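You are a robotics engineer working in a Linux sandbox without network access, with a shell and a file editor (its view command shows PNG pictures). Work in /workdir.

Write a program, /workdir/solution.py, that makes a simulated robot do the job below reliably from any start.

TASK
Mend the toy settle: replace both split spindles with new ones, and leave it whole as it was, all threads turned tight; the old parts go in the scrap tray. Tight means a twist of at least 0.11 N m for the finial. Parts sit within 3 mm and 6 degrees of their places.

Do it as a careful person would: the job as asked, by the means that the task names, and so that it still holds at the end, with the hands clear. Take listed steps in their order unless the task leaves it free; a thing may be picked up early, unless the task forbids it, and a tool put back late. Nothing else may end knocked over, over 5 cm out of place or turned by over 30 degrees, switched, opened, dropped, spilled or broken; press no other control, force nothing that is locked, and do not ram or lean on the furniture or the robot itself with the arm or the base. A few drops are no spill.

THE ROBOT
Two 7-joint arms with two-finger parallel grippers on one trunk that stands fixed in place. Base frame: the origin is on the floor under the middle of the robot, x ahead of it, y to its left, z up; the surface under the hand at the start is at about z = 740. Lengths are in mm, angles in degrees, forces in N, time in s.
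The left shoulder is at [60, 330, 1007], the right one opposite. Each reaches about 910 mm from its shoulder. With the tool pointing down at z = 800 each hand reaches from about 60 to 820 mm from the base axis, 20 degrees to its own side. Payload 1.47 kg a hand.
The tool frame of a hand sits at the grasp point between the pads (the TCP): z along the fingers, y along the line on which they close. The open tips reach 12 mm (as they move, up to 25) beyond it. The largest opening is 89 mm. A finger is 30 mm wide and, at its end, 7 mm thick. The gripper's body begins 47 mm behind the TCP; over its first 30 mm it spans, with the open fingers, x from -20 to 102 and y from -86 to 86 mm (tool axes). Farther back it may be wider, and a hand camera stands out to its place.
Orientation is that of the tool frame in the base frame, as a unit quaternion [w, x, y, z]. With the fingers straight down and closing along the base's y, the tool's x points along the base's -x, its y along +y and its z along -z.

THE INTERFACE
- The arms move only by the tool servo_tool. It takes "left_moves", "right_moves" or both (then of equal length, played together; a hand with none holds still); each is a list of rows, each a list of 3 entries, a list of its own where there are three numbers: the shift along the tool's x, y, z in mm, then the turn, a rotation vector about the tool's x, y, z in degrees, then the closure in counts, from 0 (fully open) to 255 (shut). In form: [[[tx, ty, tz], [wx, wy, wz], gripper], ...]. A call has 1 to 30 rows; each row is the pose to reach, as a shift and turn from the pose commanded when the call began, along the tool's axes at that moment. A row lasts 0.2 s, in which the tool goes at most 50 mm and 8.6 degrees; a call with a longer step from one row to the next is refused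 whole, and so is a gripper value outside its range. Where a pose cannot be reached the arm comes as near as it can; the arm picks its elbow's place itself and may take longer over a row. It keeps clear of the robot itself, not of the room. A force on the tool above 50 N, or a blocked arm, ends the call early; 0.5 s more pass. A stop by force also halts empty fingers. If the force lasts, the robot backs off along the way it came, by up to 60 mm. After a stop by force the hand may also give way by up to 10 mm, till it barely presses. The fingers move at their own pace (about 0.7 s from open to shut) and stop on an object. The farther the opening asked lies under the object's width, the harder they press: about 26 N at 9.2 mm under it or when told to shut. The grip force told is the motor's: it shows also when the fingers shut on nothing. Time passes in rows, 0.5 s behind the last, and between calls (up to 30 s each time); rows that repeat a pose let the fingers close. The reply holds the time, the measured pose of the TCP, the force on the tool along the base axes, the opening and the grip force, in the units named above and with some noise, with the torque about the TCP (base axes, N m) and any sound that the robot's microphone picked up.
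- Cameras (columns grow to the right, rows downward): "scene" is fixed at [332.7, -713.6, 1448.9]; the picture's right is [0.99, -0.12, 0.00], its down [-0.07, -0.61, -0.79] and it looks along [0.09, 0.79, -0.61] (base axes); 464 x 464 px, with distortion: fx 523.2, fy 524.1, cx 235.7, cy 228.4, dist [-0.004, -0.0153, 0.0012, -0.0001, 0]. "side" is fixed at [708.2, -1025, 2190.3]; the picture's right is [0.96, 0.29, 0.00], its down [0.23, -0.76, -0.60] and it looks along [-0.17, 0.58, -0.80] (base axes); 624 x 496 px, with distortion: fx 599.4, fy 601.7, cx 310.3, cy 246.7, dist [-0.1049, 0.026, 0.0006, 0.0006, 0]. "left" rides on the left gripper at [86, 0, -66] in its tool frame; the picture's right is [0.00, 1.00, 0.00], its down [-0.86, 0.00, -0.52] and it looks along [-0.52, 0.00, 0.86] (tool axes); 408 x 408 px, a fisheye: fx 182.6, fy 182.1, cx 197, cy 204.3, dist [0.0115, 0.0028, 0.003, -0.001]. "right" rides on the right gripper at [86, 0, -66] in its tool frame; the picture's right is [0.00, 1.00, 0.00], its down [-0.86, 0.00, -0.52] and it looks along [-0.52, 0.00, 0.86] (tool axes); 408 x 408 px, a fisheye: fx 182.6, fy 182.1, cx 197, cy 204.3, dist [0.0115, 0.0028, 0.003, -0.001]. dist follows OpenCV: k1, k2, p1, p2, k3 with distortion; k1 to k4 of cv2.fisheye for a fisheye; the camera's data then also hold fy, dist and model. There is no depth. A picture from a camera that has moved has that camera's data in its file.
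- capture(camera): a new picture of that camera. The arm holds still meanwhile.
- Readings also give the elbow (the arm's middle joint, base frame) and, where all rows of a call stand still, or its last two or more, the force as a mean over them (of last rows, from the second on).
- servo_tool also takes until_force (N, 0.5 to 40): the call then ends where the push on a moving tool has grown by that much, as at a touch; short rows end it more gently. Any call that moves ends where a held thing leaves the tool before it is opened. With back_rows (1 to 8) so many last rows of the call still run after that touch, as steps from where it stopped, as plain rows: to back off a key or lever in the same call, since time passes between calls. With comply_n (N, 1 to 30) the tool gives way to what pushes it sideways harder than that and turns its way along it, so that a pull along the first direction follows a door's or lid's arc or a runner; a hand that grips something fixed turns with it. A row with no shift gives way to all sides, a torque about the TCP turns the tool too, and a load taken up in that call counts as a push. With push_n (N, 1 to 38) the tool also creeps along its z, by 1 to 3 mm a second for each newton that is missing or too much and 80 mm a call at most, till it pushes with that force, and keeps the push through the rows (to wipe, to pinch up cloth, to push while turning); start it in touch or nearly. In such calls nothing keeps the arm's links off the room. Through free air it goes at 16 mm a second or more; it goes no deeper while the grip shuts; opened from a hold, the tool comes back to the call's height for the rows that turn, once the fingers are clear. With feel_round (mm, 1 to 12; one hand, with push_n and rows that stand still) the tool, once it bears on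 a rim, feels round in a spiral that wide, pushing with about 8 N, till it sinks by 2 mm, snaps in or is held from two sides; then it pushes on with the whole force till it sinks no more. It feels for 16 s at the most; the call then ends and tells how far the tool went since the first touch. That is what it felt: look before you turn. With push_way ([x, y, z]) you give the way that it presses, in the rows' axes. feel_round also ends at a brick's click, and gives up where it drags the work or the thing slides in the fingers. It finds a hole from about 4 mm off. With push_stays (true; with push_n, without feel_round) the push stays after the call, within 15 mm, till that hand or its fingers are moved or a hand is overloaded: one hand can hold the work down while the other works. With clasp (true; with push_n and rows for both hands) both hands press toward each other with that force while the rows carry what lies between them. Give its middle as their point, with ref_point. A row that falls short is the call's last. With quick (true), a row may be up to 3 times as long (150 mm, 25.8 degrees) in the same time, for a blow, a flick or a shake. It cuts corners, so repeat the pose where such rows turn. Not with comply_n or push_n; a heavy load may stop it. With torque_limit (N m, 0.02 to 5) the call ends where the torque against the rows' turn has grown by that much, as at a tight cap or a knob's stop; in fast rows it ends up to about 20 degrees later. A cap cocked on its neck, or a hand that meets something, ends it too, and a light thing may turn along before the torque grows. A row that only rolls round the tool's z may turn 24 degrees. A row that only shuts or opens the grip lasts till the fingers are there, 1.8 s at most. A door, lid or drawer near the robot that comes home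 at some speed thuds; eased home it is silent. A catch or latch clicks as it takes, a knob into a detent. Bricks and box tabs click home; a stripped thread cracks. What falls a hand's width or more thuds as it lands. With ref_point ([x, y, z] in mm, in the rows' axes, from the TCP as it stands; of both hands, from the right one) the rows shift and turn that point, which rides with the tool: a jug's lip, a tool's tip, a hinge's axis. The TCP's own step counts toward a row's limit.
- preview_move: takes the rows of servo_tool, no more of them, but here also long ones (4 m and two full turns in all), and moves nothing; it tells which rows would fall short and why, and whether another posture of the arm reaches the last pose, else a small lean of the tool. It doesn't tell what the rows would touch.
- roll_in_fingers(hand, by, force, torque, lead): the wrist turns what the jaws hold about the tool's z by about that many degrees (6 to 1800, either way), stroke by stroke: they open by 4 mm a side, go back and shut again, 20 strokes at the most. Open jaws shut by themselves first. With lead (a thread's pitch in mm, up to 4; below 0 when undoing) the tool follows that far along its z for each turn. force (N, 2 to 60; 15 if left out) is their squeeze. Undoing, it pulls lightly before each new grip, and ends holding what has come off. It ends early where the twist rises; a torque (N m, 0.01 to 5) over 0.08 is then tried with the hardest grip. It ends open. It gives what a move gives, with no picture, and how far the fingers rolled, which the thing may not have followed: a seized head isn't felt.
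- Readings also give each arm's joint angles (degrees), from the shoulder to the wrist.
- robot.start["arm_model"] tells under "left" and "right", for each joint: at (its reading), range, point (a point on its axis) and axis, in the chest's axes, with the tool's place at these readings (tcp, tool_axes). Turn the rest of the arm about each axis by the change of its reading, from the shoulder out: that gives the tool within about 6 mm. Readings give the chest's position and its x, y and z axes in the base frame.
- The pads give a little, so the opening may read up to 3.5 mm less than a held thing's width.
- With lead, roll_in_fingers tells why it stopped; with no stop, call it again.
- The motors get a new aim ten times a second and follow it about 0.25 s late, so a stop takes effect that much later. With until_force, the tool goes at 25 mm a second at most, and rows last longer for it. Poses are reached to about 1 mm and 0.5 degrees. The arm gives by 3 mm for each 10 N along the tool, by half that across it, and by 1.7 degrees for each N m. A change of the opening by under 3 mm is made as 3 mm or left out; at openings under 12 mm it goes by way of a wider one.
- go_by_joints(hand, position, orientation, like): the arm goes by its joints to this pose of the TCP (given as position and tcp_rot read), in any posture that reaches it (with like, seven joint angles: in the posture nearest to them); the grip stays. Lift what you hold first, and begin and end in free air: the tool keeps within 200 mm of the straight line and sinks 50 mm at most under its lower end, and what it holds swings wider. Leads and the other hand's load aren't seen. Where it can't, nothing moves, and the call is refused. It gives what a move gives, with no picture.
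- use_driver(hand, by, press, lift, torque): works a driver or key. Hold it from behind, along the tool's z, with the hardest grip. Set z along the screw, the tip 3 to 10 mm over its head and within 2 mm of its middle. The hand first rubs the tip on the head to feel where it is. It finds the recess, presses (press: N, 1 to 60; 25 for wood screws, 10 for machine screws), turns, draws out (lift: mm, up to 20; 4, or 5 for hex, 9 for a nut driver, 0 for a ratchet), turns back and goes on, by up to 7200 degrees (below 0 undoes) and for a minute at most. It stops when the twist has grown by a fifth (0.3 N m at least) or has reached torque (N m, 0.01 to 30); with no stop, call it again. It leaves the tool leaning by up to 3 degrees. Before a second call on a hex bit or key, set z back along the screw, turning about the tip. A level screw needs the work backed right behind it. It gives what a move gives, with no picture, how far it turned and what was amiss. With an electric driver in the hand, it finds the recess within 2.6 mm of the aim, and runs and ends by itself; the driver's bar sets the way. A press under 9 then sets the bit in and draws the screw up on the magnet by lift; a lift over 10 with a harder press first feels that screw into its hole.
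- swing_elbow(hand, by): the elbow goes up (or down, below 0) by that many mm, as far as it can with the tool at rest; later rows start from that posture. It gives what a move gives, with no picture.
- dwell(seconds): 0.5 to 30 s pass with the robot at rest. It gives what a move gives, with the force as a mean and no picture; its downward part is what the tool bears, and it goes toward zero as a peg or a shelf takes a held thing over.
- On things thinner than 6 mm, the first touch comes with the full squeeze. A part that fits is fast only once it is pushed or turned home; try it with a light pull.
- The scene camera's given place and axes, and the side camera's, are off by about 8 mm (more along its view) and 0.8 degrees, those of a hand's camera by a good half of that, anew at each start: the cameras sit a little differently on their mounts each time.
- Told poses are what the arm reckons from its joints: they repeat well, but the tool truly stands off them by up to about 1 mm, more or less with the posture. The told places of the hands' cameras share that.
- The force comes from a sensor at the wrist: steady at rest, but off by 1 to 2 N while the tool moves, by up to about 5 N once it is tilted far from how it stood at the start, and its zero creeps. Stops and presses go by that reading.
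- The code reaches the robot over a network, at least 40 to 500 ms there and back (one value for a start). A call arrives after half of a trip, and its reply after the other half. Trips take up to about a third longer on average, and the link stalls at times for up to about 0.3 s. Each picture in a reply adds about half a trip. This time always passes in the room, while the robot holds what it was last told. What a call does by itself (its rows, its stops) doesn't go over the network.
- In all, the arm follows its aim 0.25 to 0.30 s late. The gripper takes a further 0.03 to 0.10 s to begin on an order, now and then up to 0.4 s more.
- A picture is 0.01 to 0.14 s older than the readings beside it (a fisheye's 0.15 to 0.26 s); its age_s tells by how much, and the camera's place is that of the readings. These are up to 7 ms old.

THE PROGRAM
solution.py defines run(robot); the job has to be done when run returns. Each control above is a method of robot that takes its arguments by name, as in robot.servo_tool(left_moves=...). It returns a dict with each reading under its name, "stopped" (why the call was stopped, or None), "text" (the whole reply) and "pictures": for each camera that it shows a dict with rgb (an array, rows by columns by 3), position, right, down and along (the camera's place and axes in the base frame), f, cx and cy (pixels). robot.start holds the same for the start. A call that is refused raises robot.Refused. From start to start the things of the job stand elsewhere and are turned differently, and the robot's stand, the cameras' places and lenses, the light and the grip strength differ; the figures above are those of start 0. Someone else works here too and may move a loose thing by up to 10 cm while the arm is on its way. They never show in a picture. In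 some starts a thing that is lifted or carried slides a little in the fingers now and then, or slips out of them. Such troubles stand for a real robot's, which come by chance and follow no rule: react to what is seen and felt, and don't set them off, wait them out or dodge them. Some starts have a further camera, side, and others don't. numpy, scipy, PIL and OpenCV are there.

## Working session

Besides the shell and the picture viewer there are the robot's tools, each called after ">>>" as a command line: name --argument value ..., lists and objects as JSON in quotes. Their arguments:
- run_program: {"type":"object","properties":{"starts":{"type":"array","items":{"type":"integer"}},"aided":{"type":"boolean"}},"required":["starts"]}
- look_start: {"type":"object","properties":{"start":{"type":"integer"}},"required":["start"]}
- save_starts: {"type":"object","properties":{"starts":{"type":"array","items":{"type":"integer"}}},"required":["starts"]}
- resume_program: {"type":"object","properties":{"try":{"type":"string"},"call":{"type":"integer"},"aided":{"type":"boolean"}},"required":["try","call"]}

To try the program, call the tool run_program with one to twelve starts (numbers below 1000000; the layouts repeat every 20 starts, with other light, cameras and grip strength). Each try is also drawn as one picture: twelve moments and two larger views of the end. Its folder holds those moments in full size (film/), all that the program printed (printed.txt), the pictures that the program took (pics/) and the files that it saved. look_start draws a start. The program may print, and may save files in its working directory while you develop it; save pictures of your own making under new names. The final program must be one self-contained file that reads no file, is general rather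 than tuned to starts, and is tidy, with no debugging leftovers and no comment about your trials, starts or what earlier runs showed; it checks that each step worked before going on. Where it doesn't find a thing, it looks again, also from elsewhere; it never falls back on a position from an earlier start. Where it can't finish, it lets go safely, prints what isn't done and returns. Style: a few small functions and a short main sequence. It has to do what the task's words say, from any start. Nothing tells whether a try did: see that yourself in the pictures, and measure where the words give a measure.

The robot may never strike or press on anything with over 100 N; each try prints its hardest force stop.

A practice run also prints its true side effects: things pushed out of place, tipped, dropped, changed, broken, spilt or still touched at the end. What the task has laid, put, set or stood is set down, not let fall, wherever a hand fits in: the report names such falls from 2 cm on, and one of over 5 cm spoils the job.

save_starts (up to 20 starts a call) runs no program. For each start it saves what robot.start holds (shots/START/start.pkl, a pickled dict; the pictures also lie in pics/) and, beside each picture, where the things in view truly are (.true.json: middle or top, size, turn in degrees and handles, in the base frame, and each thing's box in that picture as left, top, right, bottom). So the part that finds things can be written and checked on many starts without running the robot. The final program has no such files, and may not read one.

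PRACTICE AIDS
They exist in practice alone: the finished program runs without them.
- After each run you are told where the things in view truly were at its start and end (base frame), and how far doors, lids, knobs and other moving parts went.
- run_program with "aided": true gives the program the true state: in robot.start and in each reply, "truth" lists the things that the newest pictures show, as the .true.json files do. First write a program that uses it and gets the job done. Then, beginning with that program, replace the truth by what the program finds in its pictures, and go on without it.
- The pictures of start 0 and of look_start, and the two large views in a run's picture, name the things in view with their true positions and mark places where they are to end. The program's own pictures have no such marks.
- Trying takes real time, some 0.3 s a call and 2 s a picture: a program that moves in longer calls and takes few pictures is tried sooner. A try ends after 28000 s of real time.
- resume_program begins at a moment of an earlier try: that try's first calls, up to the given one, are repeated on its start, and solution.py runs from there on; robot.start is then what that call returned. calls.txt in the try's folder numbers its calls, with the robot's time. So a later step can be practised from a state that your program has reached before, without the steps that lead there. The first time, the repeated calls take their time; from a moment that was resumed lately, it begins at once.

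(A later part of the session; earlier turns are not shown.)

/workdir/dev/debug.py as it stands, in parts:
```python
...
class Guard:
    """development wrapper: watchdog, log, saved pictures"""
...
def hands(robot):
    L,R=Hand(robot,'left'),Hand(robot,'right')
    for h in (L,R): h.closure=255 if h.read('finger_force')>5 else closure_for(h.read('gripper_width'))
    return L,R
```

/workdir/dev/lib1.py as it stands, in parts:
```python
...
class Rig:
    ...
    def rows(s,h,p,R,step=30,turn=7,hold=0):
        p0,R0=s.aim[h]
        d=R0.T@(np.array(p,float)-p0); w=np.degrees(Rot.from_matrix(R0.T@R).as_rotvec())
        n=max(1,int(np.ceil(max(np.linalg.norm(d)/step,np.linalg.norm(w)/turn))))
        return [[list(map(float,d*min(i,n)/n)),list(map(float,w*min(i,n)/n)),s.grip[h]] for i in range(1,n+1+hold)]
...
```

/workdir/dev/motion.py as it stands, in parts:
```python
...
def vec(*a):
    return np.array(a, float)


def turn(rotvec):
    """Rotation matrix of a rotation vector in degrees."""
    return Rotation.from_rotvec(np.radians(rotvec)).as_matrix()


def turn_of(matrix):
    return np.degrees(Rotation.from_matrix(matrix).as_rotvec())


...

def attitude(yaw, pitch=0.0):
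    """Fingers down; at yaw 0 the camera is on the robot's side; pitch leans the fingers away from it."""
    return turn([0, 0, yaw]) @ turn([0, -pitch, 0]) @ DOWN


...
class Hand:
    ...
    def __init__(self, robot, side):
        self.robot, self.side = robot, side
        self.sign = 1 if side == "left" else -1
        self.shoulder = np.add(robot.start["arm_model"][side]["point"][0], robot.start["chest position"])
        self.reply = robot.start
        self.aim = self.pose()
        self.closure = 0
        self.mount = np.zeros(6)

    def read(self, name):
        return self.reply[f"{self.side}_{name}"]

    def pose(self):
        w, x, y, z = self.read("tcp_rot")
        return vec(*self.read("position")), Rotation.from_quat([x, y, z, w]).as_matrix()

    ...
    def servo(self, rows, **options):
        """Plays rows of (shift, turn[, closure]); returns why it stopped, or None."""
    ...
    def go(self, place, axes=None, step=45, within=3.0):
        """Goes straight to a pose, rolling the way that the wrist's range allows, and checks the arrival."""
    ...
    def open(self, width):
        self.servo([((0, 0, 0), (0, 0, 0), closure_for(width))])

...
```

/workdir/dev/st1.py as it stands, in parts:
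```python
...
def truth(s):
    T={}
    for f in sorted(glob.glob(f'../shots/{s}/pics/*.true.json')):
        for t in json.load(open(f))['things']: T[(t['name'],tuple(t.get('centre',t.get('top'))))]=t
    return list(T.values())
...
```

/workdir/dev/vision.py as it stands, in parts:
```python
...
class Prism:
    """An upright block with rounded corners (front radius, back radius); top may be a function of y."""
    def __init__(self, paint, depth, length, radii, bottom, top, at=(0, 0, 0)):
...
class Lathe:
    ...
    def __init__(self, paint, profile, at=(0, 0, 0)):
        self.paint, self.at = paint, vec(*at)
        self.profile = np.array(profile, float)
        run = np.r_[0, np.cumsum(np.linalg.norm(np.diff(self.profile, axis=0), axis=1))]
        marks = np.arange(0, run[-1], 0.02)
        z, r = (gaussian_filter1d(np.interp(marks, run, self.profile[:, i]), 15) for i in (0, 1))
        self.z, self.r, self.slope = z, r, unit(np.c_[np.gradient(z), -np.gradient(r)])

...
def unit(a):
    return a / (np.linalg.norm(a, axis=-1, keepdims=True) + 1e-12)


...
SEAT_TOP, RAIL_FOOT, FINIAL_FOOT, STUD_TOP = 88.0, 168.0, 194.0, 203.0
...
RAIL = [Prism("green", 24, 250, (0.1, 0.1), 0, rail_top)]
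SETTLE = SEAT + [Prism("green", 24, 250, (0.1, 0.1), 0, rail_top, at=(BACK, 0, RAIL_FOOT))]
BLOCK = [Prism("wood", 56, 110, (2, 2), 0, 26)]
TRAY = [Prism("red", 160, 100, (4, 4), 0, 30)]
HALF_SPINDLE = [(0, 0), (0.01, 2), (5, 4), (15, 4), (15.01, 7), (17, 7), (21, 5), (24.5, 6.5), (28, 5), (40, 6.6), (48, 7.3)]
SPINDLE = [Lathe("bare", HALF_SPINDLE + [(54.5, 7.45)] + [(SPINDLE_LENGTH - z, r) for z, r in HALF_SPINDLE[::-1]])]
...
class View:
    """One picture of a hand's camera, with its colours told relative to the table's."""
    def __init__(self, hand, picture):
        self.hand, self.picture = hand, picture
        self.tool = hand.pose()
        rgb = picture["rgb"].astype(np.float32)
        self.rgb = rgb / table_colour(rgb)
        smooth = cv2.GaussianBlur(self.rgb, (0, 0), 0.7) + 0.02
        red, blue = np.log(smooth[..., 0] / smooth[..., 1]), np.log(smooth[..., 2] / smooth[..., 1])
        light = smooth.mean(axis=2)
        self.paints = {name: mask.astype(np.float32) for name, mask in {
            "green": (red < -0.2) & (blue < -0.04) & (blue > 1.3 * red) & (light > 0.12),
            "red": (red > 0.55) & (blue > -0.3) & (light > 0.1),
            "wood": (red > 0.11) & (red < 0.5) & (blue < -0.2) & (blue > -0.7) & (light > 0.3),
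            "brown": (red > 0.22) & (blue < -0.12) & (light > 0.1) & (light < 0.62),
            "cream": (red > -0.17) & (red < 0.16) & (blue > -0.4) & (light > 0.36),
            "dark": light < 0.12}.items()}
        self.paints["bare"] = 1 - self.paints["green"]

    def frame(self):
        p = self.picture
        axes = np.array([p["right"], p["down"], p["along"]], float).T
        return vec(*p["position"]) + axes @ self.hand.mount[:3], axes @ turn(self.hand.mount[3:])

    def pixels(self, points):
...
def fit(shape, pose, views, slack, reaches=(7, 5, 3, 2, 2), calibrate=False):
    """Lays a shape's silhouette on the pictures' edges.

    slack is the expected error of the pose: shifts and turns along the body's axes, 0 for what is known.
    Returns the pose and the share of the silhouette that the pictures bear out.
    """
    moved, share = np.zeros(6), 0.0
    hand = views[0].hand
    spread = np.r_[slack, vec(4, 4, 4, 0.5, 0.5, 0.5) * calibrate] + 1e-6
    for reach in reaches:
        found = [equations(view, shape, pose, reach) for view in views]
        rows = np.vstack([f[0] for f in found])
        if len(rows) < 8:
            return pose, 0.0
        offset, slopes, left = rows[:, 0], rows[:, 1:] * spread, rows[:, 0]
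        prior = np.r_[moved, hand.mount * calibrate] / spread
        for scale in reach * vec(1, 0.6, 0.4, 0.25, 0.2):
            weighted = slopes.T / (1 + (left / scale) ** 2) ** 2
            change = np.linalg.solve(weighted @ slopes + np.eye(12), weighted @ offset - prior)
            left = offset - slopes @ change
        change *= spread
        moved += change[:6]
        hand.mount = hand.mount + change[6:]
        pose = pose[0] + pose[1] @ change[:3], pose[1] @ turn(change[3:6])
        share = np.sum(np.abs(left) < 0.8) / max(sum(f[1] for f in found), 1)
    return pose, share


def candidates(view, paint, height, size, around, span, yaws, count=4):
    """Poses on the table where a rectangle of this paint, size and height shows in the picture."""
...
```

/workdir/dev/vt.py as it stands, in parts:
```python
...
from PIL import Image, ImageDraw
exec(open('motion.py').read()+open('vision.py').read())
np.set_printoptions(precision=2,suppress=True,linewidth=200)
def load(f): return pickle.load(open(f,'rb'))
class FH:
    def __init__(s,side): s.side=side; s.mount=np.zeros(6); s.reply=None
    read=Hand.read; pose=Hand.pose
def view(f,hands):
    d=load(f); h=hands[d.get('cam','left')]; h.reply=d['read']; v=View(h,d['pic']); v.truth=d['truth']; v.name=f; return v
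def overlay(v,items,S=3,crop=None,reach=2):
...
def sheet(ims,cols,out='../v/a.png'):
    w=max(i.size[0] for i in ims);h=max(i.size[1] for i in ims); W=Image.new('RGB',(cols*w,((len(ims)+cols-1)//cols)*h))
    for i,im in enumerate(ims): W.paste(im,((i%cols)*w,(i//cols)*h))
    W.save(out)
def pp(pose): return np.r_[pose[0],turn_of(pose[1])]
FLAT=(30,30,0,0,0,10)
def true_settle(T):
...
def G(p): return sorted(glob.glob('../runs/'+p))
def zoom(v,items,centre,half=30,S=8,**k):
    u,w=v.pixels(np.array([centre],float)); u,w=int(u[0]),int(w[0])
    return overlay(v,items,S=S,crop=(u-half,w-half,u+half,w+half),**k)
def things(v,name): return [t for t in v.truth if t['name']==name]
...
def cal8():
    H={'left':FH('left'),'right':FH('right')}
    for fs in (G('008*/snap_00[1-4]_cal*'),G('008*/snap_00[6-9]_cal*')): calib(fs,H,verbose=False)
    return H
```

View /workdir/v/a.png

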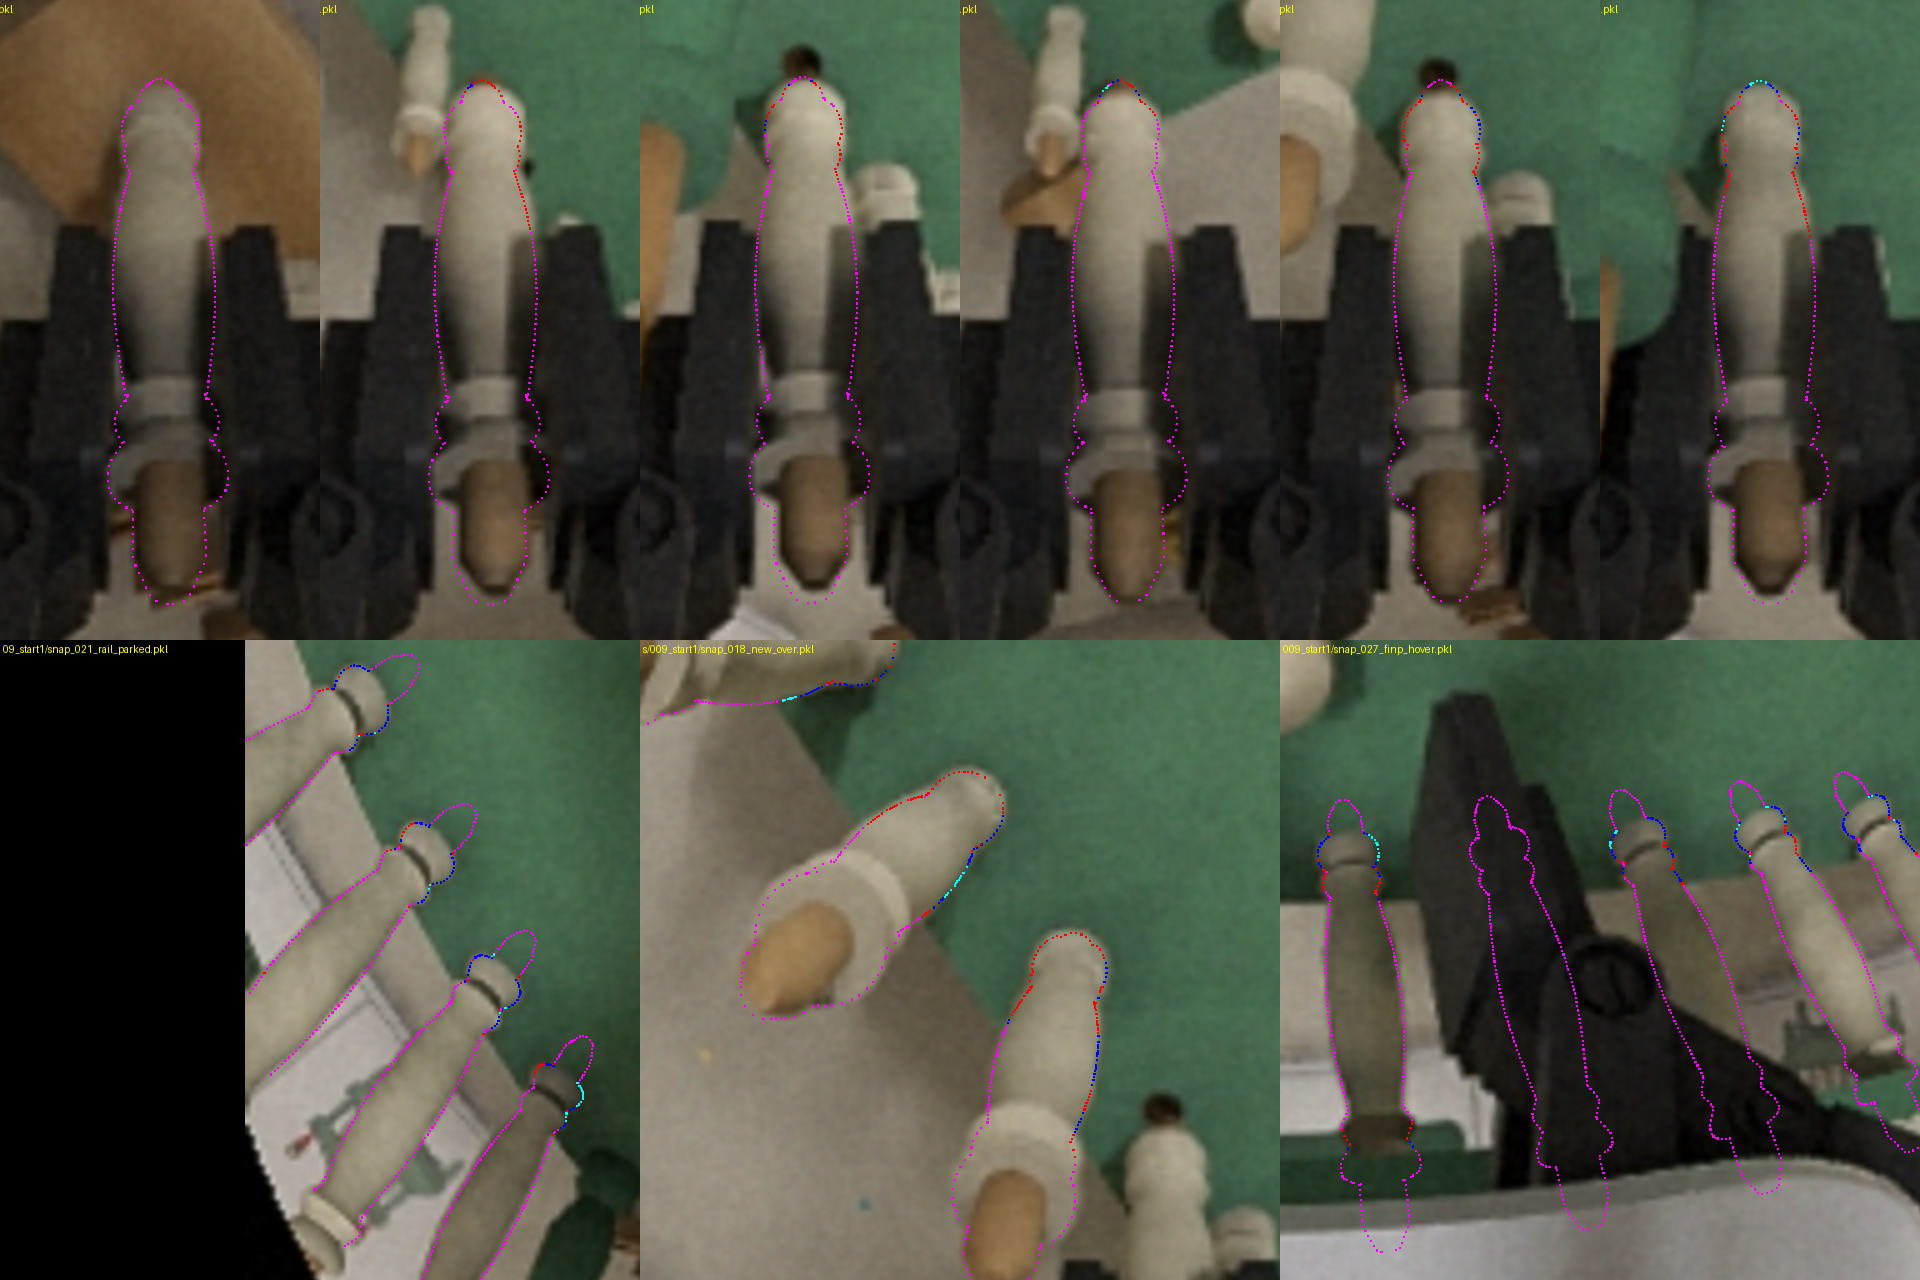

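```bash
cd /workdir/dev; python3 - <<'E'
s=open('vision.py').read()
s=s.replace("HALF_SPINDLE = [(0, 0), (0.01, 2), (5, 4), (15, 4), (15.01, 7), (17, 7), (21, 5), (24.5, 6.5), (28, 5), (40, 6.6), (48, 7.3)]","HALF_SPINDLE = [(0, 0), (0.01, 1.5), (5, 4), (15, 4), (15.01, 7.2), (17, 7.2), (21, 5), (24.5, 7.3), (28, 5.5), (40, 6.9), (48, 7.4)]")
open('vision.py','w').write(s)
E
cat > t6.py <<'E'
from vt import *
H=cal8(); ims=[]
def tp(t,z): return (vec(*t['centre'][:2],z),turn([0,0,t['yaw']+90]))
for f in G('008*/snap_000*')+G('009*/snap_00[789]*')+G('009*/snap_01[456]*'):
    v=view(f,H); t=tp(things(v,'spindle block')[0],740)
    t0=time.time(); C=candidates(v,'wood',26,(56,110),t[0]+[30,-40,0],170,np.arange(-90,90,10)); t1=time.time()-t0
    R=[fit(BLOCK,c,[v],FLAT) for c in C]; print(f[8:],round(t1,2),[(list((pp(q)-pp(t))[[0,1,5]].round(1)),round(float(s),2)) for q,s in R])
    q,s=fit(BLOCK,t,[v],FLAT); print('    ',(pp(q)-pp(t))[[0,1,5]],s); ims.append(zoom(v,[(BLOCK,q)],q[0]+[0,0,26],half=60,S=4))
for f in G('008*/snap_005*')+G('009*/snap_00[0156]*'):
    v=view(f,H); t=tp(things(v,'scrap tray')[0],740)
    t0=time.time(); C=candidates(v,'red',30,(160,100),t[0]+[30,-40,0],170,np.arange(-90,90,10)); t1=time.time()-t0
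    R=[fit(TRAY,c,[v],FLAT) for c in C]; print(f[8:],round(t1,2),[(list((pp(q)-pp(t))[[0,1,5]].round(1)),round(float(s),2)) for q,s in R])
    q,s=fit(TRAY,t,[v],FLAT); print('    ',(pp(q)-pp(t))[[0,1,5]],s); ims.append(zoom(v,[(TRAY,q)],q[0]+[0,0,26],half=60,S=4))
for f in G('008*/snap_020*')+G('009*/snap_021*')+G('009*/snap_02[234]*'):
    v=view(f,H); x=things(v,'crest rail')[0]; t=tp(x,x['centre'][2]-20)
    q,s=fit(RAIL,t,[v],FLAT if x['centre'][2]<800 else (4,2,4,4,2,2)); print(f[8:],(pp(q)-pp(t)),s, q[0]-v.tool[0])
    if '_020' not in f: ims.append(overlay(v,[(RAIL,q)],S=2,crop=(80,0,320,340)).resize((480,680)).crop((0,0,480,480)))
sheet(ims,4)
E
python3 t6.py | sed 's/np.float64//g'
```

```text
008_start1/snap_000_block.pkl 0.05 [([(0.7), (-1.5), (-0.3)], 0.73), ([(4.5), (-37.4), (0.5)], 0.39), ([(-2.3), (31.8), (-1.2)], 0.4), ([(53.4), (142.8), (-4.0)], 0.31)]
     [ 0.69 -1.48 -0.22] 0.7317073170731707
009_start1/snap_007_block_far.pkl 0.03 [([(0.7), (-1.0), (-0.6)], 0.7), ([(4.0), (-36.8), (-0.9)], 0.34), ([(-3.3), (46.5), (-1.8)], 0.3), ([(52.4), (143.6), (-6.3)], 0.31)]
     [ 0.73 -1.   -0.59] 0.6951219512195121
009_start1/snap_008_block_hover.pkl 0.03 [([(1.2), (-1.2), (-0.7)], 0.73), ([(4.4), (-37.2), (-1.0)], 0.37), ([(65.1), (127.2), (-8.1)], 0.22), ([(-18.4), (12.0), (-30.1)], 0.22)]
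     [ 1.26 -1.15 -0.71] 0.7317073170731707
009_start1/snap_009_new_grip.pkl 0.03 [([(0.9), (-0.9), (-0.8)], 0.57), ([(4.0), (-36.9), (-1.0)], 0.27), ([(30.4), (-25.0), (-91.0)], 0.26), ([(-31.9), (-2.3), (-6.4)], 0.16)]
     [ 0.88 -0.85 -0.83] 0.5792682926829268
009_start1/snap_014_block_far.pkl 0.03 [([(0.2), (-1.6), (-0.9)], 0.76), ([(3.3), (-36.9), (-0.9)], 0.38), ([(-3.0), (35.0), (-1.1)], 0.37), ([(30.4), (-25.4), (-90.0)], 0.3)]
     [ 0.15 -1.57 -0.87] 0.7621951219512195
009_start1/snap_015_block_hover.pkl 0.03 [([(0.3), (-1.7), (-0.6)], 0.76), ([(3.5), (-38.5), (-0.8)], 0.35), ([(-2.0), (24.1), (-1.3)], 0.41), ([(22.2), (-6.9), (-35.6)], 0.11)]
     [ 0.28 -1.73 -0.64] 0.7682926829268293
009_start1/snap_016_new_grip.pkl 0.03 [([(0.1), (-1.3), (-0.8)], 0.63), ([(3.5), (-37.8), (-0.3)], 0.29), ([(-1.9), (22.3), (-1.1)], 0.3), ([(29.9), (-25.4), (-90.4)], 0.2)]
     [ 0.11 -1.25 -0.76] 0.6280487804878049
008_start1/snap_005_tray.pkl 0.04 [([(0.4), (-1.4), (-0.9)], 0.98), ([(24.0), (-6.3), (-1.0)], 0.51), ([(-19.8), (2.9), (-0.8)], 0.51), ([(0.4), (-1.4), (-0.9)], 0.98)]
     [ 0.4  -1.37 -0.85] 0.98046875
009_start1/snap_000_tray_hover.pkl 0.04 [([(1.2), (-1.4), (-0.8)], 0.98), ([(-19.4), (2.9), (-0.8)], 0.52), ([(17.3), (-4.7), (-0.8)], 0.54), ([(1.2), (-1.4), (-0.8)], 0.98)]
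     [ 1.19 -1.39 -0.77] 0.9765625
009_start1/snap_001_tray_after.pkl 0.04 [([(1.1), (-1.5), (-0.7)], 0.97), ([(-19.0), (2.7), (-0.8)], 0.52), ([(21.6), (-5.8), (-0.7)], 0.52), ([(-1.8), (23.3), (26.7)], 0.08)]
     [ 1.07 -1.51 -0.74] 0.96875
009_start1/snap_005_tray_hover.pkl 0.04 [([(0.9), (-1.0), (-0.7)], 0.97), ([(23.6), (-5.7), (-0.8)], 0.52), ([(-13.4), (2.0), (-0.7)], 0.54), ([(18.6), (23.0), (-31.1)], 0.07)]
     [ 0.91 -1.01 -0.68] 0.97265625
009_start1/snap_006_tray_after.pkl 0.04 [([(0.8), (-1.5), (-0.7)], 0.97), ([(19.5), (-5.4), (-0.7)], 0.53), ([(-17.1), (2.2), (-0.8)], 0.52), ([(-9.4), (-20.3), (-25.2)], 0.07)]
     [ 0.82 -1.55 -0.68] 0.96875
008_start1/snap_020_railparked.pkl [-0.04 -0.2   0.    0.   -0.   -0.42] 0.9926739926739927 [  -0.04   -1.3  -162.1 ]
009_start1/snap_021_rail_parked.pkl [ 0.26 -0.72  0.    0.    0.   -0.4 ] 0.9963369963369964 [   1.56   -1.92 -131.8 ]
009_start1/snap_022_rail_held.pkl [-0.38 -1.34  0.21  0.08  0.36 -0.34] 0.8864468864468864 [  0.02  -2.04 -32.99]
009_start1/snap_023_rail_high.pkl [-0.56 -1.2   0.66  0.25  0.19 -0.38] 0.7619047619047619 [ -0.66  -1.9  -32.94]
009_start1/snap_024_rail_over.pkl [-0.11 -1.38  0.27  0.26  0.34 -0.35] 0.7765567765567766 [ -0.51  -0.98 -34.23]
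```

View /workdir/v/a.png

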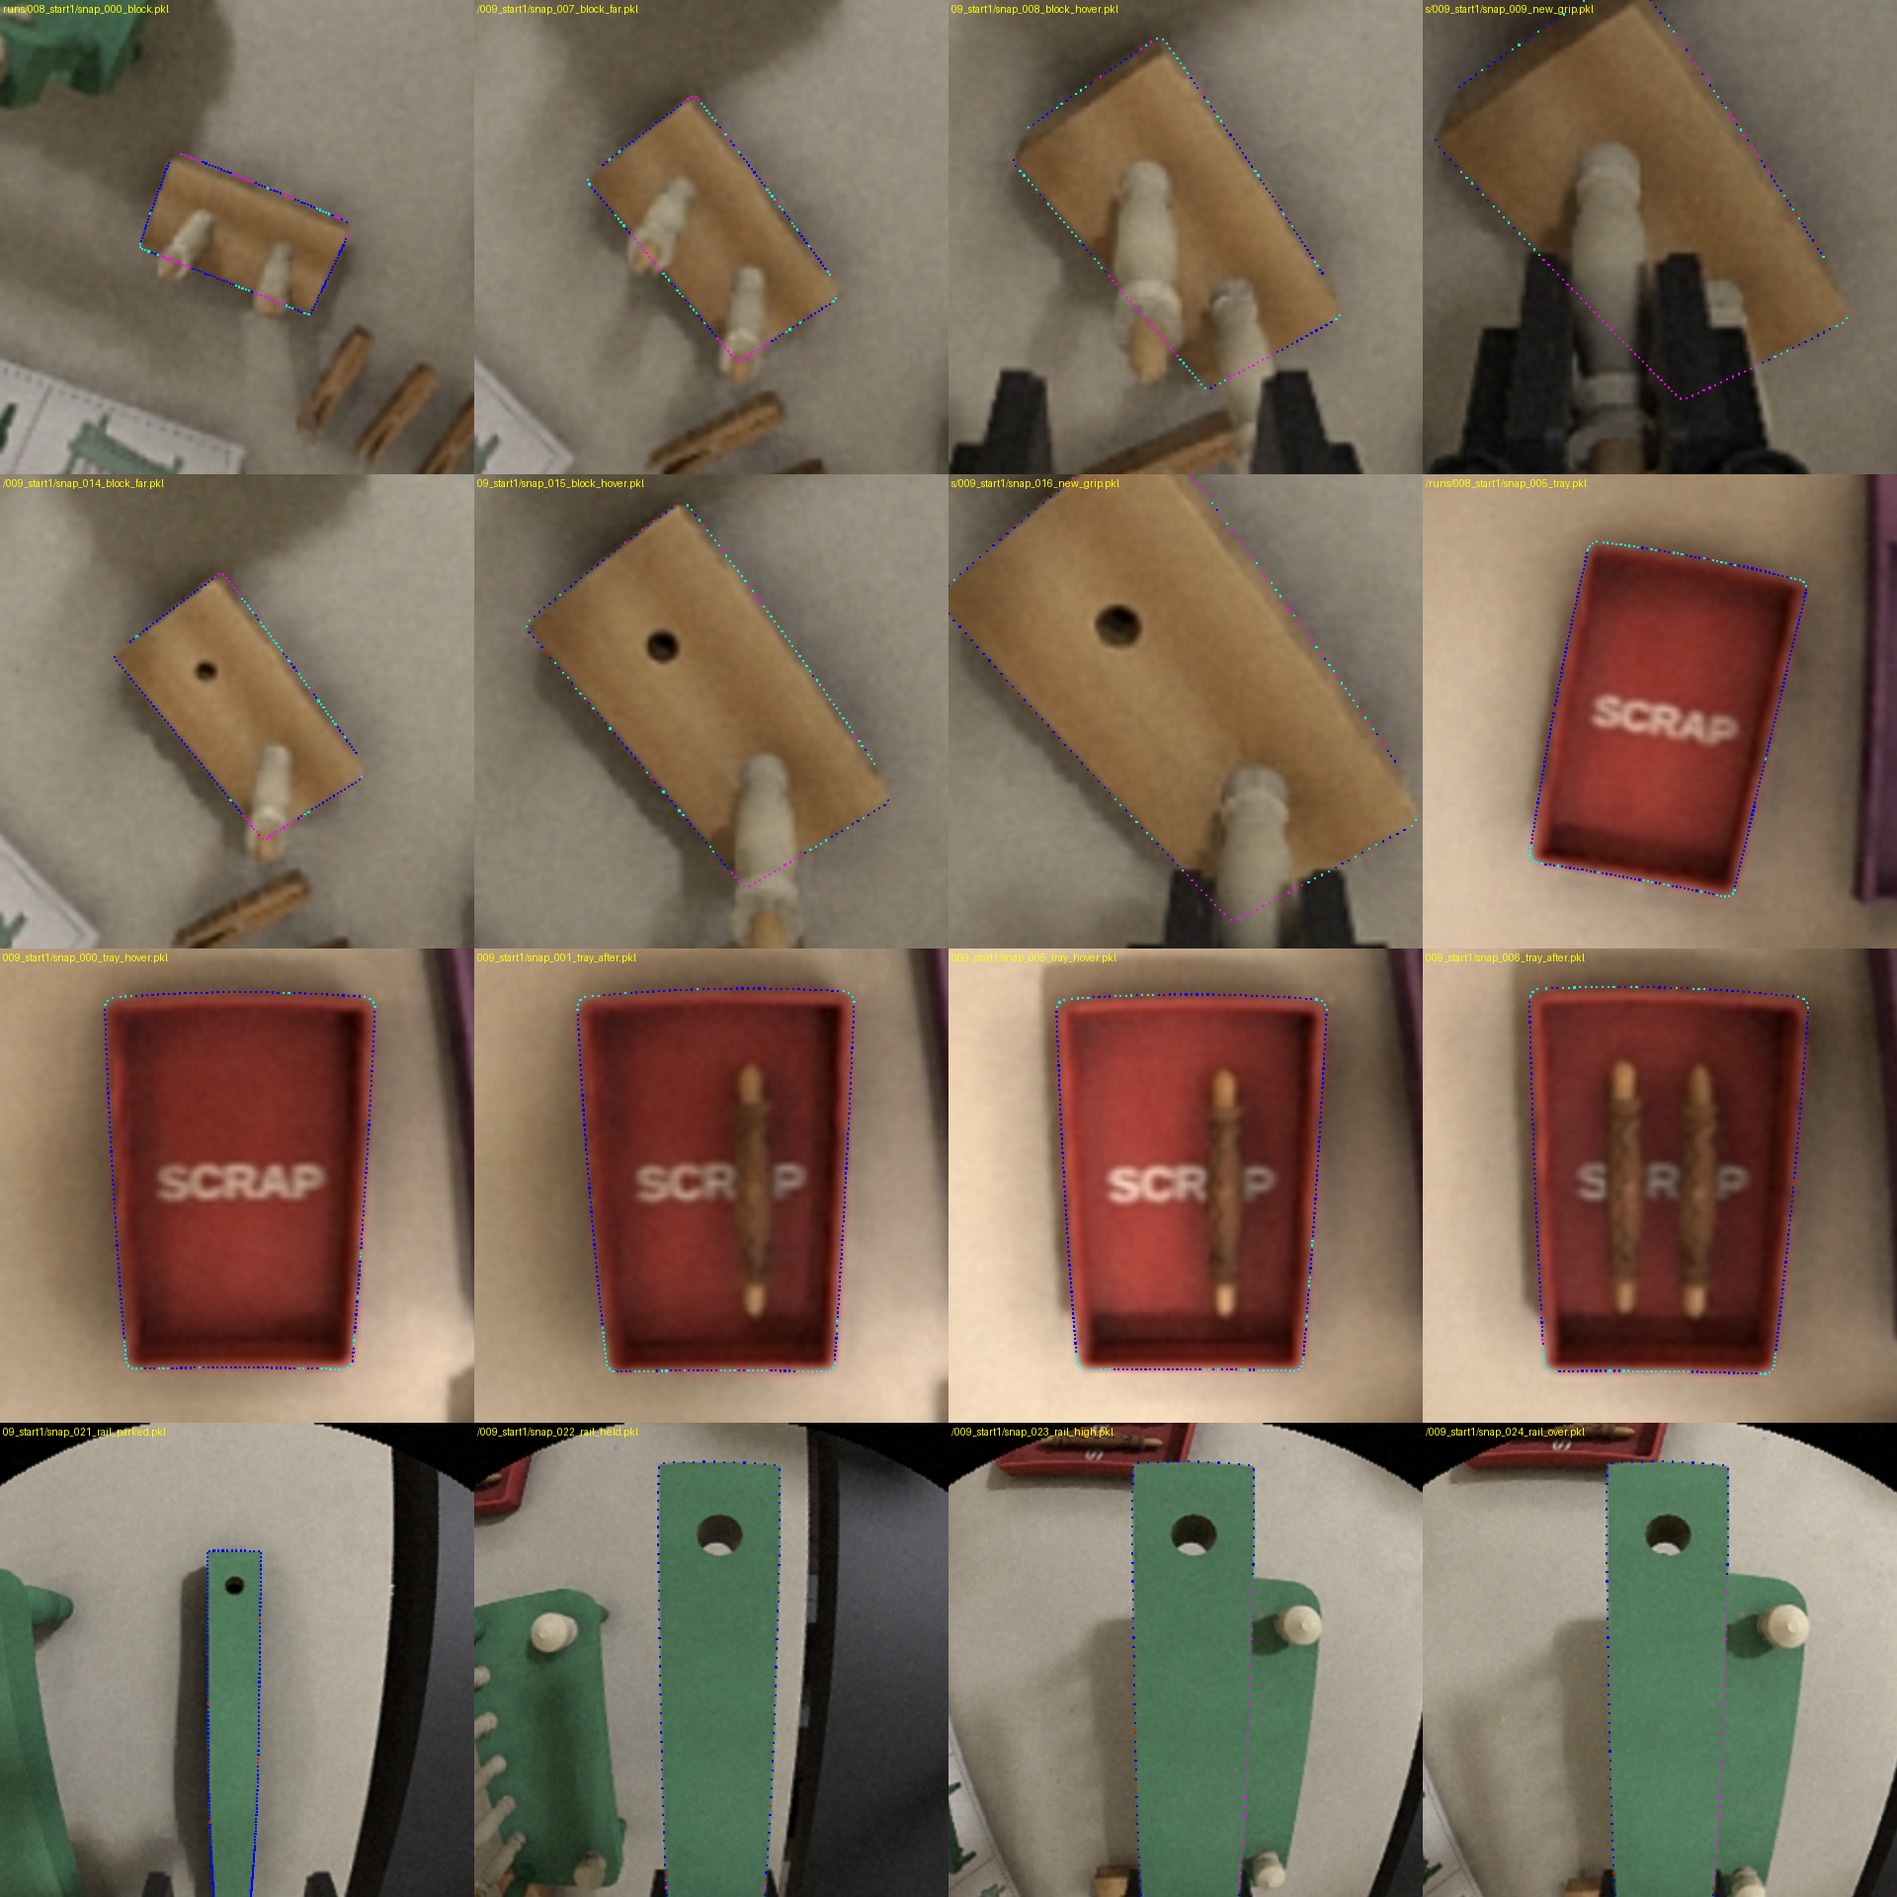

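```bash
cd /workdir/dev; python3 - <<'E'
s=open('vision.py').read()
s=s.replace('BLOCK = [Prism("wood", 56, 110, (2, 2), 0, 26)]','BLOCK = [Prism("wood", 55.2, 109.2, (3, 3), 0.5, 25.6)]')
s=s.replace('TRAY = [Prism("red", 160, 100, (4, 4), 0, 30)]','TRAY = [Prism("red", 159.4, 99.4, (7, 7), 0, 30)]')
# tool pose from the picture
s=s.replace("        self.tool = hand.pose()\n","        self.tool = compose(told_frame(picture), hand.tool_from_camera)\n")
s=s.replace('''        p = self.picture
        axes = np.array([p["right"], p["down"], p["along"]], float).T
        return vec(*p["position"]) + axes @ self.hand.mount[:3], axes @ turn(self.hand.mount[3:])
''','''        return compose(told_frame(self.picture), (self.hand.mount[:3], turn(self.hand.mount[3:])))
''')
s=s.replace('''        share = np.sum(np.abs(left) < 0.8) / max(sum(f[1] for f in found), 1)
    return pose, share
''','''    borne = np.abs(left) < 0.8
    directions = unit(rows[borne, 1:4])[:, :2]
    if np.linalg.eigvalsh(directions.T @ directions)[0] < 3:
        return pose, 0.0
    return pose, borne.sum() / sum(f[1] for f in found)
''').replace("    moved, share = np.zeros(6), 0.0\n","    moved = np.zeros(6)\n")
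open('vision.py','w').write(s)
s=open('motion.py').read()
s=s.replace('''def attitude(''','''def compose(outer, inner):
    """Poses are (place, axes)."""
    return outer[0] + outer[1] @ inner[0], outer[1] @ inner[1]


def inverse(pose):
    return -pose[1].T @ pose[0], pose[1].T


def told_frame(picture):
    axes = np.array([picture["right"], picture["down"], picture["along"]], float).T
    return vec(*picture["position"]), Rotation.from_matrix(axes).as_matrix()


def attitude(''')
s=s.replace('''        self.mount = np.zeros(6)
''','''        self.mount = np.zeros(6)
        self.tool_from_camera = compose(inverse(told_frame(robot.start["pictures"][side])), self.aim)
''')
open('motion.py','w').write(s)
s=open('vt.py').read()
s=s.replace("    def __init__(s,side): s.side=side; s.mount=np.zeros(6); s.reply=None","""    def __init__(s,side,start=1):
        s.side=side; s.mount=np.zeros(6); s.reply=load(f'../shots/{start}/start.pkl'); s.tool_from_camera=compose(inverse(told_frame(s.reply['pictures'][side])),s.pose())""")
open('vt.py','w').write(s)
E
cat > t7.py <<'E'
from vt import *
from st1 import truth
for s in range(20):
    T=truth(s); out=''
    for side in ('left','right'):
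        h=FH(side,s); v=View(h,h.reply['pictures'][side])
        if s<3: print(side,h.tool_from_camera[0],turn_of(h.tool_from_camera[1]),inverse(h.tool_from_camera)[0],h.reply['pictures'][side]['right'])
        t=true_settle(T); t0=time.time()
        C=candidates(v,'green',SEAT_TOP,(110,250),(450,50),350,np.arange(-40,41,10))
        R=sorted([fit(SETTLE,c,[v],FLAT) for c in C],key=lambda r:-r[1])
        out+=' | %s %s %.2f (%s) %.2fs'%(side[0],(pp(R[0][0])-pp(t))[[0,1,5]].round(0),R[0][1],' '.join('%.2f'%r[1] for r in R[1:]),time.time()-t0) if R else ' | none'
    print(s,out)
E
python3 t7.py
```

```text
left [ -0.38  40.15 101.9 ] [ 24.43  24.42 -87.45] [ 87.1    0.23 -66.4 ] [-0.  1.  0.]
right [ -0.22  39.82 102.33] [ 24.38  24.41 -87.53] [ 87.    0.2 -67. ] [-0.  1. -0.]
0  | l [-2.  0. -0.] 0.64 (0.64 0.64 0.35) 0.12s | r [ 7. -2. -0.] 0.43 (0.43 0.43 0.32) 0.12s
left [  0.82  40.06 101.55] [ 24.43  24.38 -87.63] [ 86.8   -0.81 -66.2 ] [ 0.  1. -0.]
right [  0.88  39.02 102.25] [ 24.42  24.42 -87.59] [ 86.3   -0.87 -67.3 ] [0. 1. 0.]
1  | l [-1.  1. -0.] 0.66 (0.66 0.66 0.00) 0.12s | r [-5. -3.  0.] 0.66 (0.66 0.38 0.37) 0.12s
left [ -0.15  39.21 100.94] [ 24.34  24.37 -87.52] [ 85.7   0.1 -66.2] [-0.  1. -0.]
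right [ -0.19  39.03 101.42] [ 24.41  24.31 -87.52] [ 85.8    0.03 -66.7 ] [0. 1. 0.]
2  | l [-5. -3. -0.] 0.70 (0.70 0.70 0.00) 0.12s | r [ 3. -5. -0.] 0.75 (0.75 0.75 0.42) 0.11s
3  | l [-5. -4.  0.] 0.64 (0.64 0.64 0.32) 0.12s | r [-6.  1. -0.] 0.55 (0.51 0.35 0.00) 0.12s
4  | l [ 8. -2.  0.] 0.45 (0.45 0.45 0.32) 0.11s | r [-2. -8. -0.] 0.43 (0.42 0.42 0.29) 0.11s
5  | l [ 2. -2. -0.] 0.71 (0.71 0.71 0.54) 0.12s | r [-1.  0.  0.] 0.66 (0.65 0.65 0.35) 0.13s
6  | l [ 1.  1. -1.] 0.63 (0.63 0.63 0.00) 0.12s | r [-1.  2. -0.] 0.61 (0.61 0.55 0.12) 0.13s
7  | l [7. 1. 0.] 0.73 (0.73 0.73 0.72) 0.13s | r [ 4. -5.  0.] 0.71 (0.71 0.71 0.00) 0.13s
8  | l [-2. -0.  0.] 0.67 (0.67 0.67 0.36) 0.12s | r [ 3. -1. -0.] 0.52 (0.52 0.52 0.35) 0.11s
9  | l [-2. -1.  0.] 0.65 (0.65 0.65 0.40) 0.12s | r [-7. -9.  0.] 0.43 (0.40 0.34 0.00) 0.12s
10  | l [-2. -2. -0.] 0.65 (0.65 0.64 0.00) 0.12s | r [-3. -2. -0.] 0.61 (0.61 0.50 0.22) 0.12s
11  | l [ 6.  3. -1.] 0.45 (0.39 0.38 0.34) 0.12s | r [-3. -1.  0.] 0.72 (0.72 0.72 0.57) 0.12s
12  | l [ 1. -1. -0.] 0.69 (0.69 0.69 0.32) 0.12s | r [1. 2. 1.] 0.44 (0.44 0.37 0.37) 0.12s
13  | l [-4.  1. -1.] 0.73 (0.73 0.73 0.00) 0.13s | r [-5. -2.  0.] 0.64 (0.63 0.63 0.00) 0.11s
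14  | l [-3. -6.  0.] 0.48 (0.48 0.00 0.00) 0.11s | r [-4.  6. -0.] 0.50 (0.49 0.34 0.10) 0.12s
15  | l [-2.  1. -0.] 0.65 (0.64 0.64 0.00) 0.13s | r [-6.  1.  0.] 0.60 (0.60 0.60 0.41) 0.12s
16  | l [-1. -9. -0.] 0.38 (0.38 0.00 0.00) 0.12s | r [ 0.  0. -0.] 0.65 (0.64 0.64 0.39) 0.12s
17  | l [-5. -4. -1.] 0.52 (0.49 0.44 0.40) 0.12s | r [-2. -5. -0.] 0.62 (0.61 0.61 0.61) 0.12s
18  | l [-5.  2. -0.] 0.57 (0.57 0.15 0.10) 0.11s | r [ 3.  0. -0.] 0.55 (0.55 0.54 0.00) 0.11s
19  | l [ 2. -2.  0.] 0.64 (0.63 0.63 0.00) 0.12s | r [-4. -8. -0.] 0.68 (0.68 0.68 0.00) 0.12s
```

```bash
cd /workdir/dev; cat > t8.py <<'E'
from vt import *
H={'left':FH('left'),'right':FH('right')}
for f in G('008*/snap*')[:22]+G('009*/snap_02[1-4]*')+G('007*/snap_00[0-9]*'):
    v=view(f,H); c=compose(inverse(v.hand.pose()),told_frame(v.picture)); print(f[8:30],v.hand.side[0],c[0],turn_of(c[1]),v.picture['position'],v.picture.get('age_s'))
print(v.picture['right'],v.picture['along'])
E
python3 t8.py
```

```text
008_start1/snap_000_bl l [ 87.02  -0.57 -65.95] [-24.46 -24.44  87.57] [ 390.3  255.7 1165.7] 0.23
008_start1/snap_001_ca r [ 86.9  -0.9 -66.5] [-24.58 -24.38  87.61] [ 339.5   21.2 1086.7] 0.153
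008_start1/snap_002_ca r [ 85.63   0.32 -67.36] [-24.3  -24.25  87.57] [ 428.   105.2 1087.5] 0.163
008_start1/snap_003_ca r [ 86.64   0.9  -67.01] [-24.35 -24.37  87.58] [ 512.2   17.1 1087.2] 0.179
008_start1/snap_004_ca r [ 87.12  -0.22 -66.32] [-24.48 -24.44  87.68] [ 424.9  -67.1 1086.6] 0.162
008_start1/snap_005_tr r [ 86.1    0.03 -66.9 ] [-24.32 -24.44  87.62] [ 495.9 -259.1 1127.2] 0.172
008_start1/snap_006_ca l [ 87.11  -0.38 -67.24] [-24.31 -24.57  87.57] [ 340.1   45.4 1086.7] 0.236
008_start1/snap_007_ca l [ 87.4    0.33 -66.25] [-24.48 -24.49  87.65] [ 438.6  -25.7 1085.8] 0.248
008_start1/snap_008_ca l [ 85.98   0.55 -66.42] [-24.35 -24.37  87.59] [ 511.3   72.3 1085.6] 0.235
008_start1/snap_009_ca l [ 85.89  -0.26 -66.47] [-24.36 -24.39  87.66] [ 413.   145.3 1086.6] 0.221
008_start1/snap_010_fi l [ 86.42  -0.52 -66.52] [-24.47 -24.34  87.68] [ 363.   -43.9 1071.8] 0.23
008_start1/snap_011_fi l [ 86.93  -0.36 -65.9 ] [-24.4  -24.54  87.59] [ 362.5  -45.3 1031.5] 0.251
008_start1/snap_012_fi l [ 86.15  -0.35 -66.7 ] [-24.44 -24.39  87.6 ] [ 424.6   15.4 1061.2] 0.222
008_start1/snap_013_fi l [ 87.2   -0.27 -65.3 ] [-24.47 -24.33  87.67] [288.7 -55.5 936.1] 0.24
008_start1/snap_014_fi l [ 86.4   -0.71 -66.45] [-24.32 -24.45  87.66] [ 358.8  140.5 1070.4] 0.245
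008_start1/snap_015_fi l [ 87.34  -0.73 -66.38] [-24.44 -24.52  87.65] [ 360.5  140.2 1032.1] 0.221
008_start1/snap_016_fi l [ 85.88  -0.54 -66.77] [-24.39 -24.44  87.56] [ 397.5  218.8 1061.7] 0.236
008_start1/snap_017_fi l [ 86.1   -0.37 -66.7 ] [-24.38 -24.43  87.59] [289.7 134.5 936.6] 0.244
008_start1/snap_018_ra l [ 87.3    0.08 -66.4 ] [-24.45 -24.39  87.66] [ 445.3  -46.8 1076.3] 0.219
008_start1/snap_019_ra l [ 87.01   0.55 -66.35] [-24.33 -24.37  87.66] [ 446.1  -46.9 1008.2] 0.23
008_start1/snap_020_ra l [ 87.39   0.05 -66.45] [-24.58 -24.54  87.66] [276.7 -46.1 968.8] 0.252
008_start1/snap_021_ol r [ 86.     0.57 -66.5 ] [-24.24 -24.51  87.58] [ 486.8  -31.9 1076.7] 0.151
009_start1/snap_021_ra l [ 86.81  -0.05 -66.32] [-24.4  -24.37  87.59] [275.6 -45.7 938. ] 0.252
009_start1/snap_022_ra l [ 88.    -0.26 -67.23] [-24.38 -24.48  87.59] [ 276.9  -47.4 1070.3] 0.249
009_start1/snap_023_ra l [ 87.81   0.54 -67.05] [-24.34 -24.4   87.59] [ 446.5  -46.3 1070.4] 0.219
009_start1/snap_024_ra l [ 87.01   0.45 -65.62] [-24.35 -24.54  87.65] [ 446.1  -46.5 1048. ] 0.244
007_start0/snap_000_ra l [ 86.39   1.31 -66.68] [-24.18 -24.63  87.43] [ 442.7  -45.4 1097.3] 0.235
007_start0/snap_001_ra l [ 86.2    0.72 -66.31] [-24.38 -24.31  87.53] [ 442.9  -44.7 1008.4] 0.215
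007_start0/snap_002_ra l [ 86.3    0.73 -66.21] [-24.45 -24.31  87.51] [ 443.   -44.6 1008. ] 0.236
007_start0/snap_003_ra l [ 86.2    0.82 -66.41] [-24.41 -24.3   87.5 ] [ 442.8  -45.1 1068.5] 0.228
007_start0/snap_004_ra r [ 87.5   -0.21 -67.4 ] [-24.54 -24.37  87.42] [ 282.  -170.  1026.8] 0.213
007_start0/snap_005_ra l [ 86.01   0.56 -66.12] [-24.41 -24.32  87.46] [269.8 -44.3 965.3] 0.214
007_start0/snap_006_op l [ 86.01   0.46 -66.52] [-24.46 -24.33  87.37] [ 399.4   14.5 1096.2] 0.219
007_start0/snap_007_ol r [ 85.74  -0.23 -66.93] [-24.42 -24.33  87.58] [ 485.3 -101.9 1077.3] 0.188
007_start0/snap_008_ol r [ 86.63  -0.33 -67.34] [-24.29 -24.57  87.43] [ 363.4  -30.7 1033. ] 0.188
007_start0/snap_009_ol r [ 87.04  -0.1  -67.1 ] [-24.32 -24.41  87.4 ] [414.9 -30.8 985.8] 0.212
[ 0. -1. -0.] [ 0.51  0.   -0.86]
```

```bash
cd /workdir/dev; cat > e8.py <<'E'
def run(robot):
    r=Guard(robot,100,300); L,R=hands(r); np.set_printoptions(precision=2,suppress=True)
    print(inverse(L.tool_from_camera)[0],robot.start['pictures']['left']['right'],robot.start['pictures']['left']['position'])
    def probe(n=3):
        for k in range(n):
            before=L.pose(); p=r.capture(camera='left')['pictures']['left']; L.reply=r.dwell(seconds=0.5)
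            print('  ',before[0],compose(inverse(before),told_frame(p))[0],compose(inverse(L.pose()),told_frame(p))[0],L.pose()[0]-L.aim[0])
    probe(2)
    for p,y in (([440,200,1100],30),([446,100,1050],30),([446,100,1050],120),([446,0,1020],60)):
        L.go(p,attitude(y)); print(p,y); probe()
    for k in range(5):
        L.servo([((0,0,2*i),(0,0,0)) for i in range(1,3)]); a=L.pose()[0]; L.reply=r.dwell(seconds=0.5); b=L.pose()[0]; L.reply=r.dwell(seconds=1); print(a,b,L.pose()[0])
E
cat motion.py debug.py e8.py > ../solution.py
```

```text
(no output)
```

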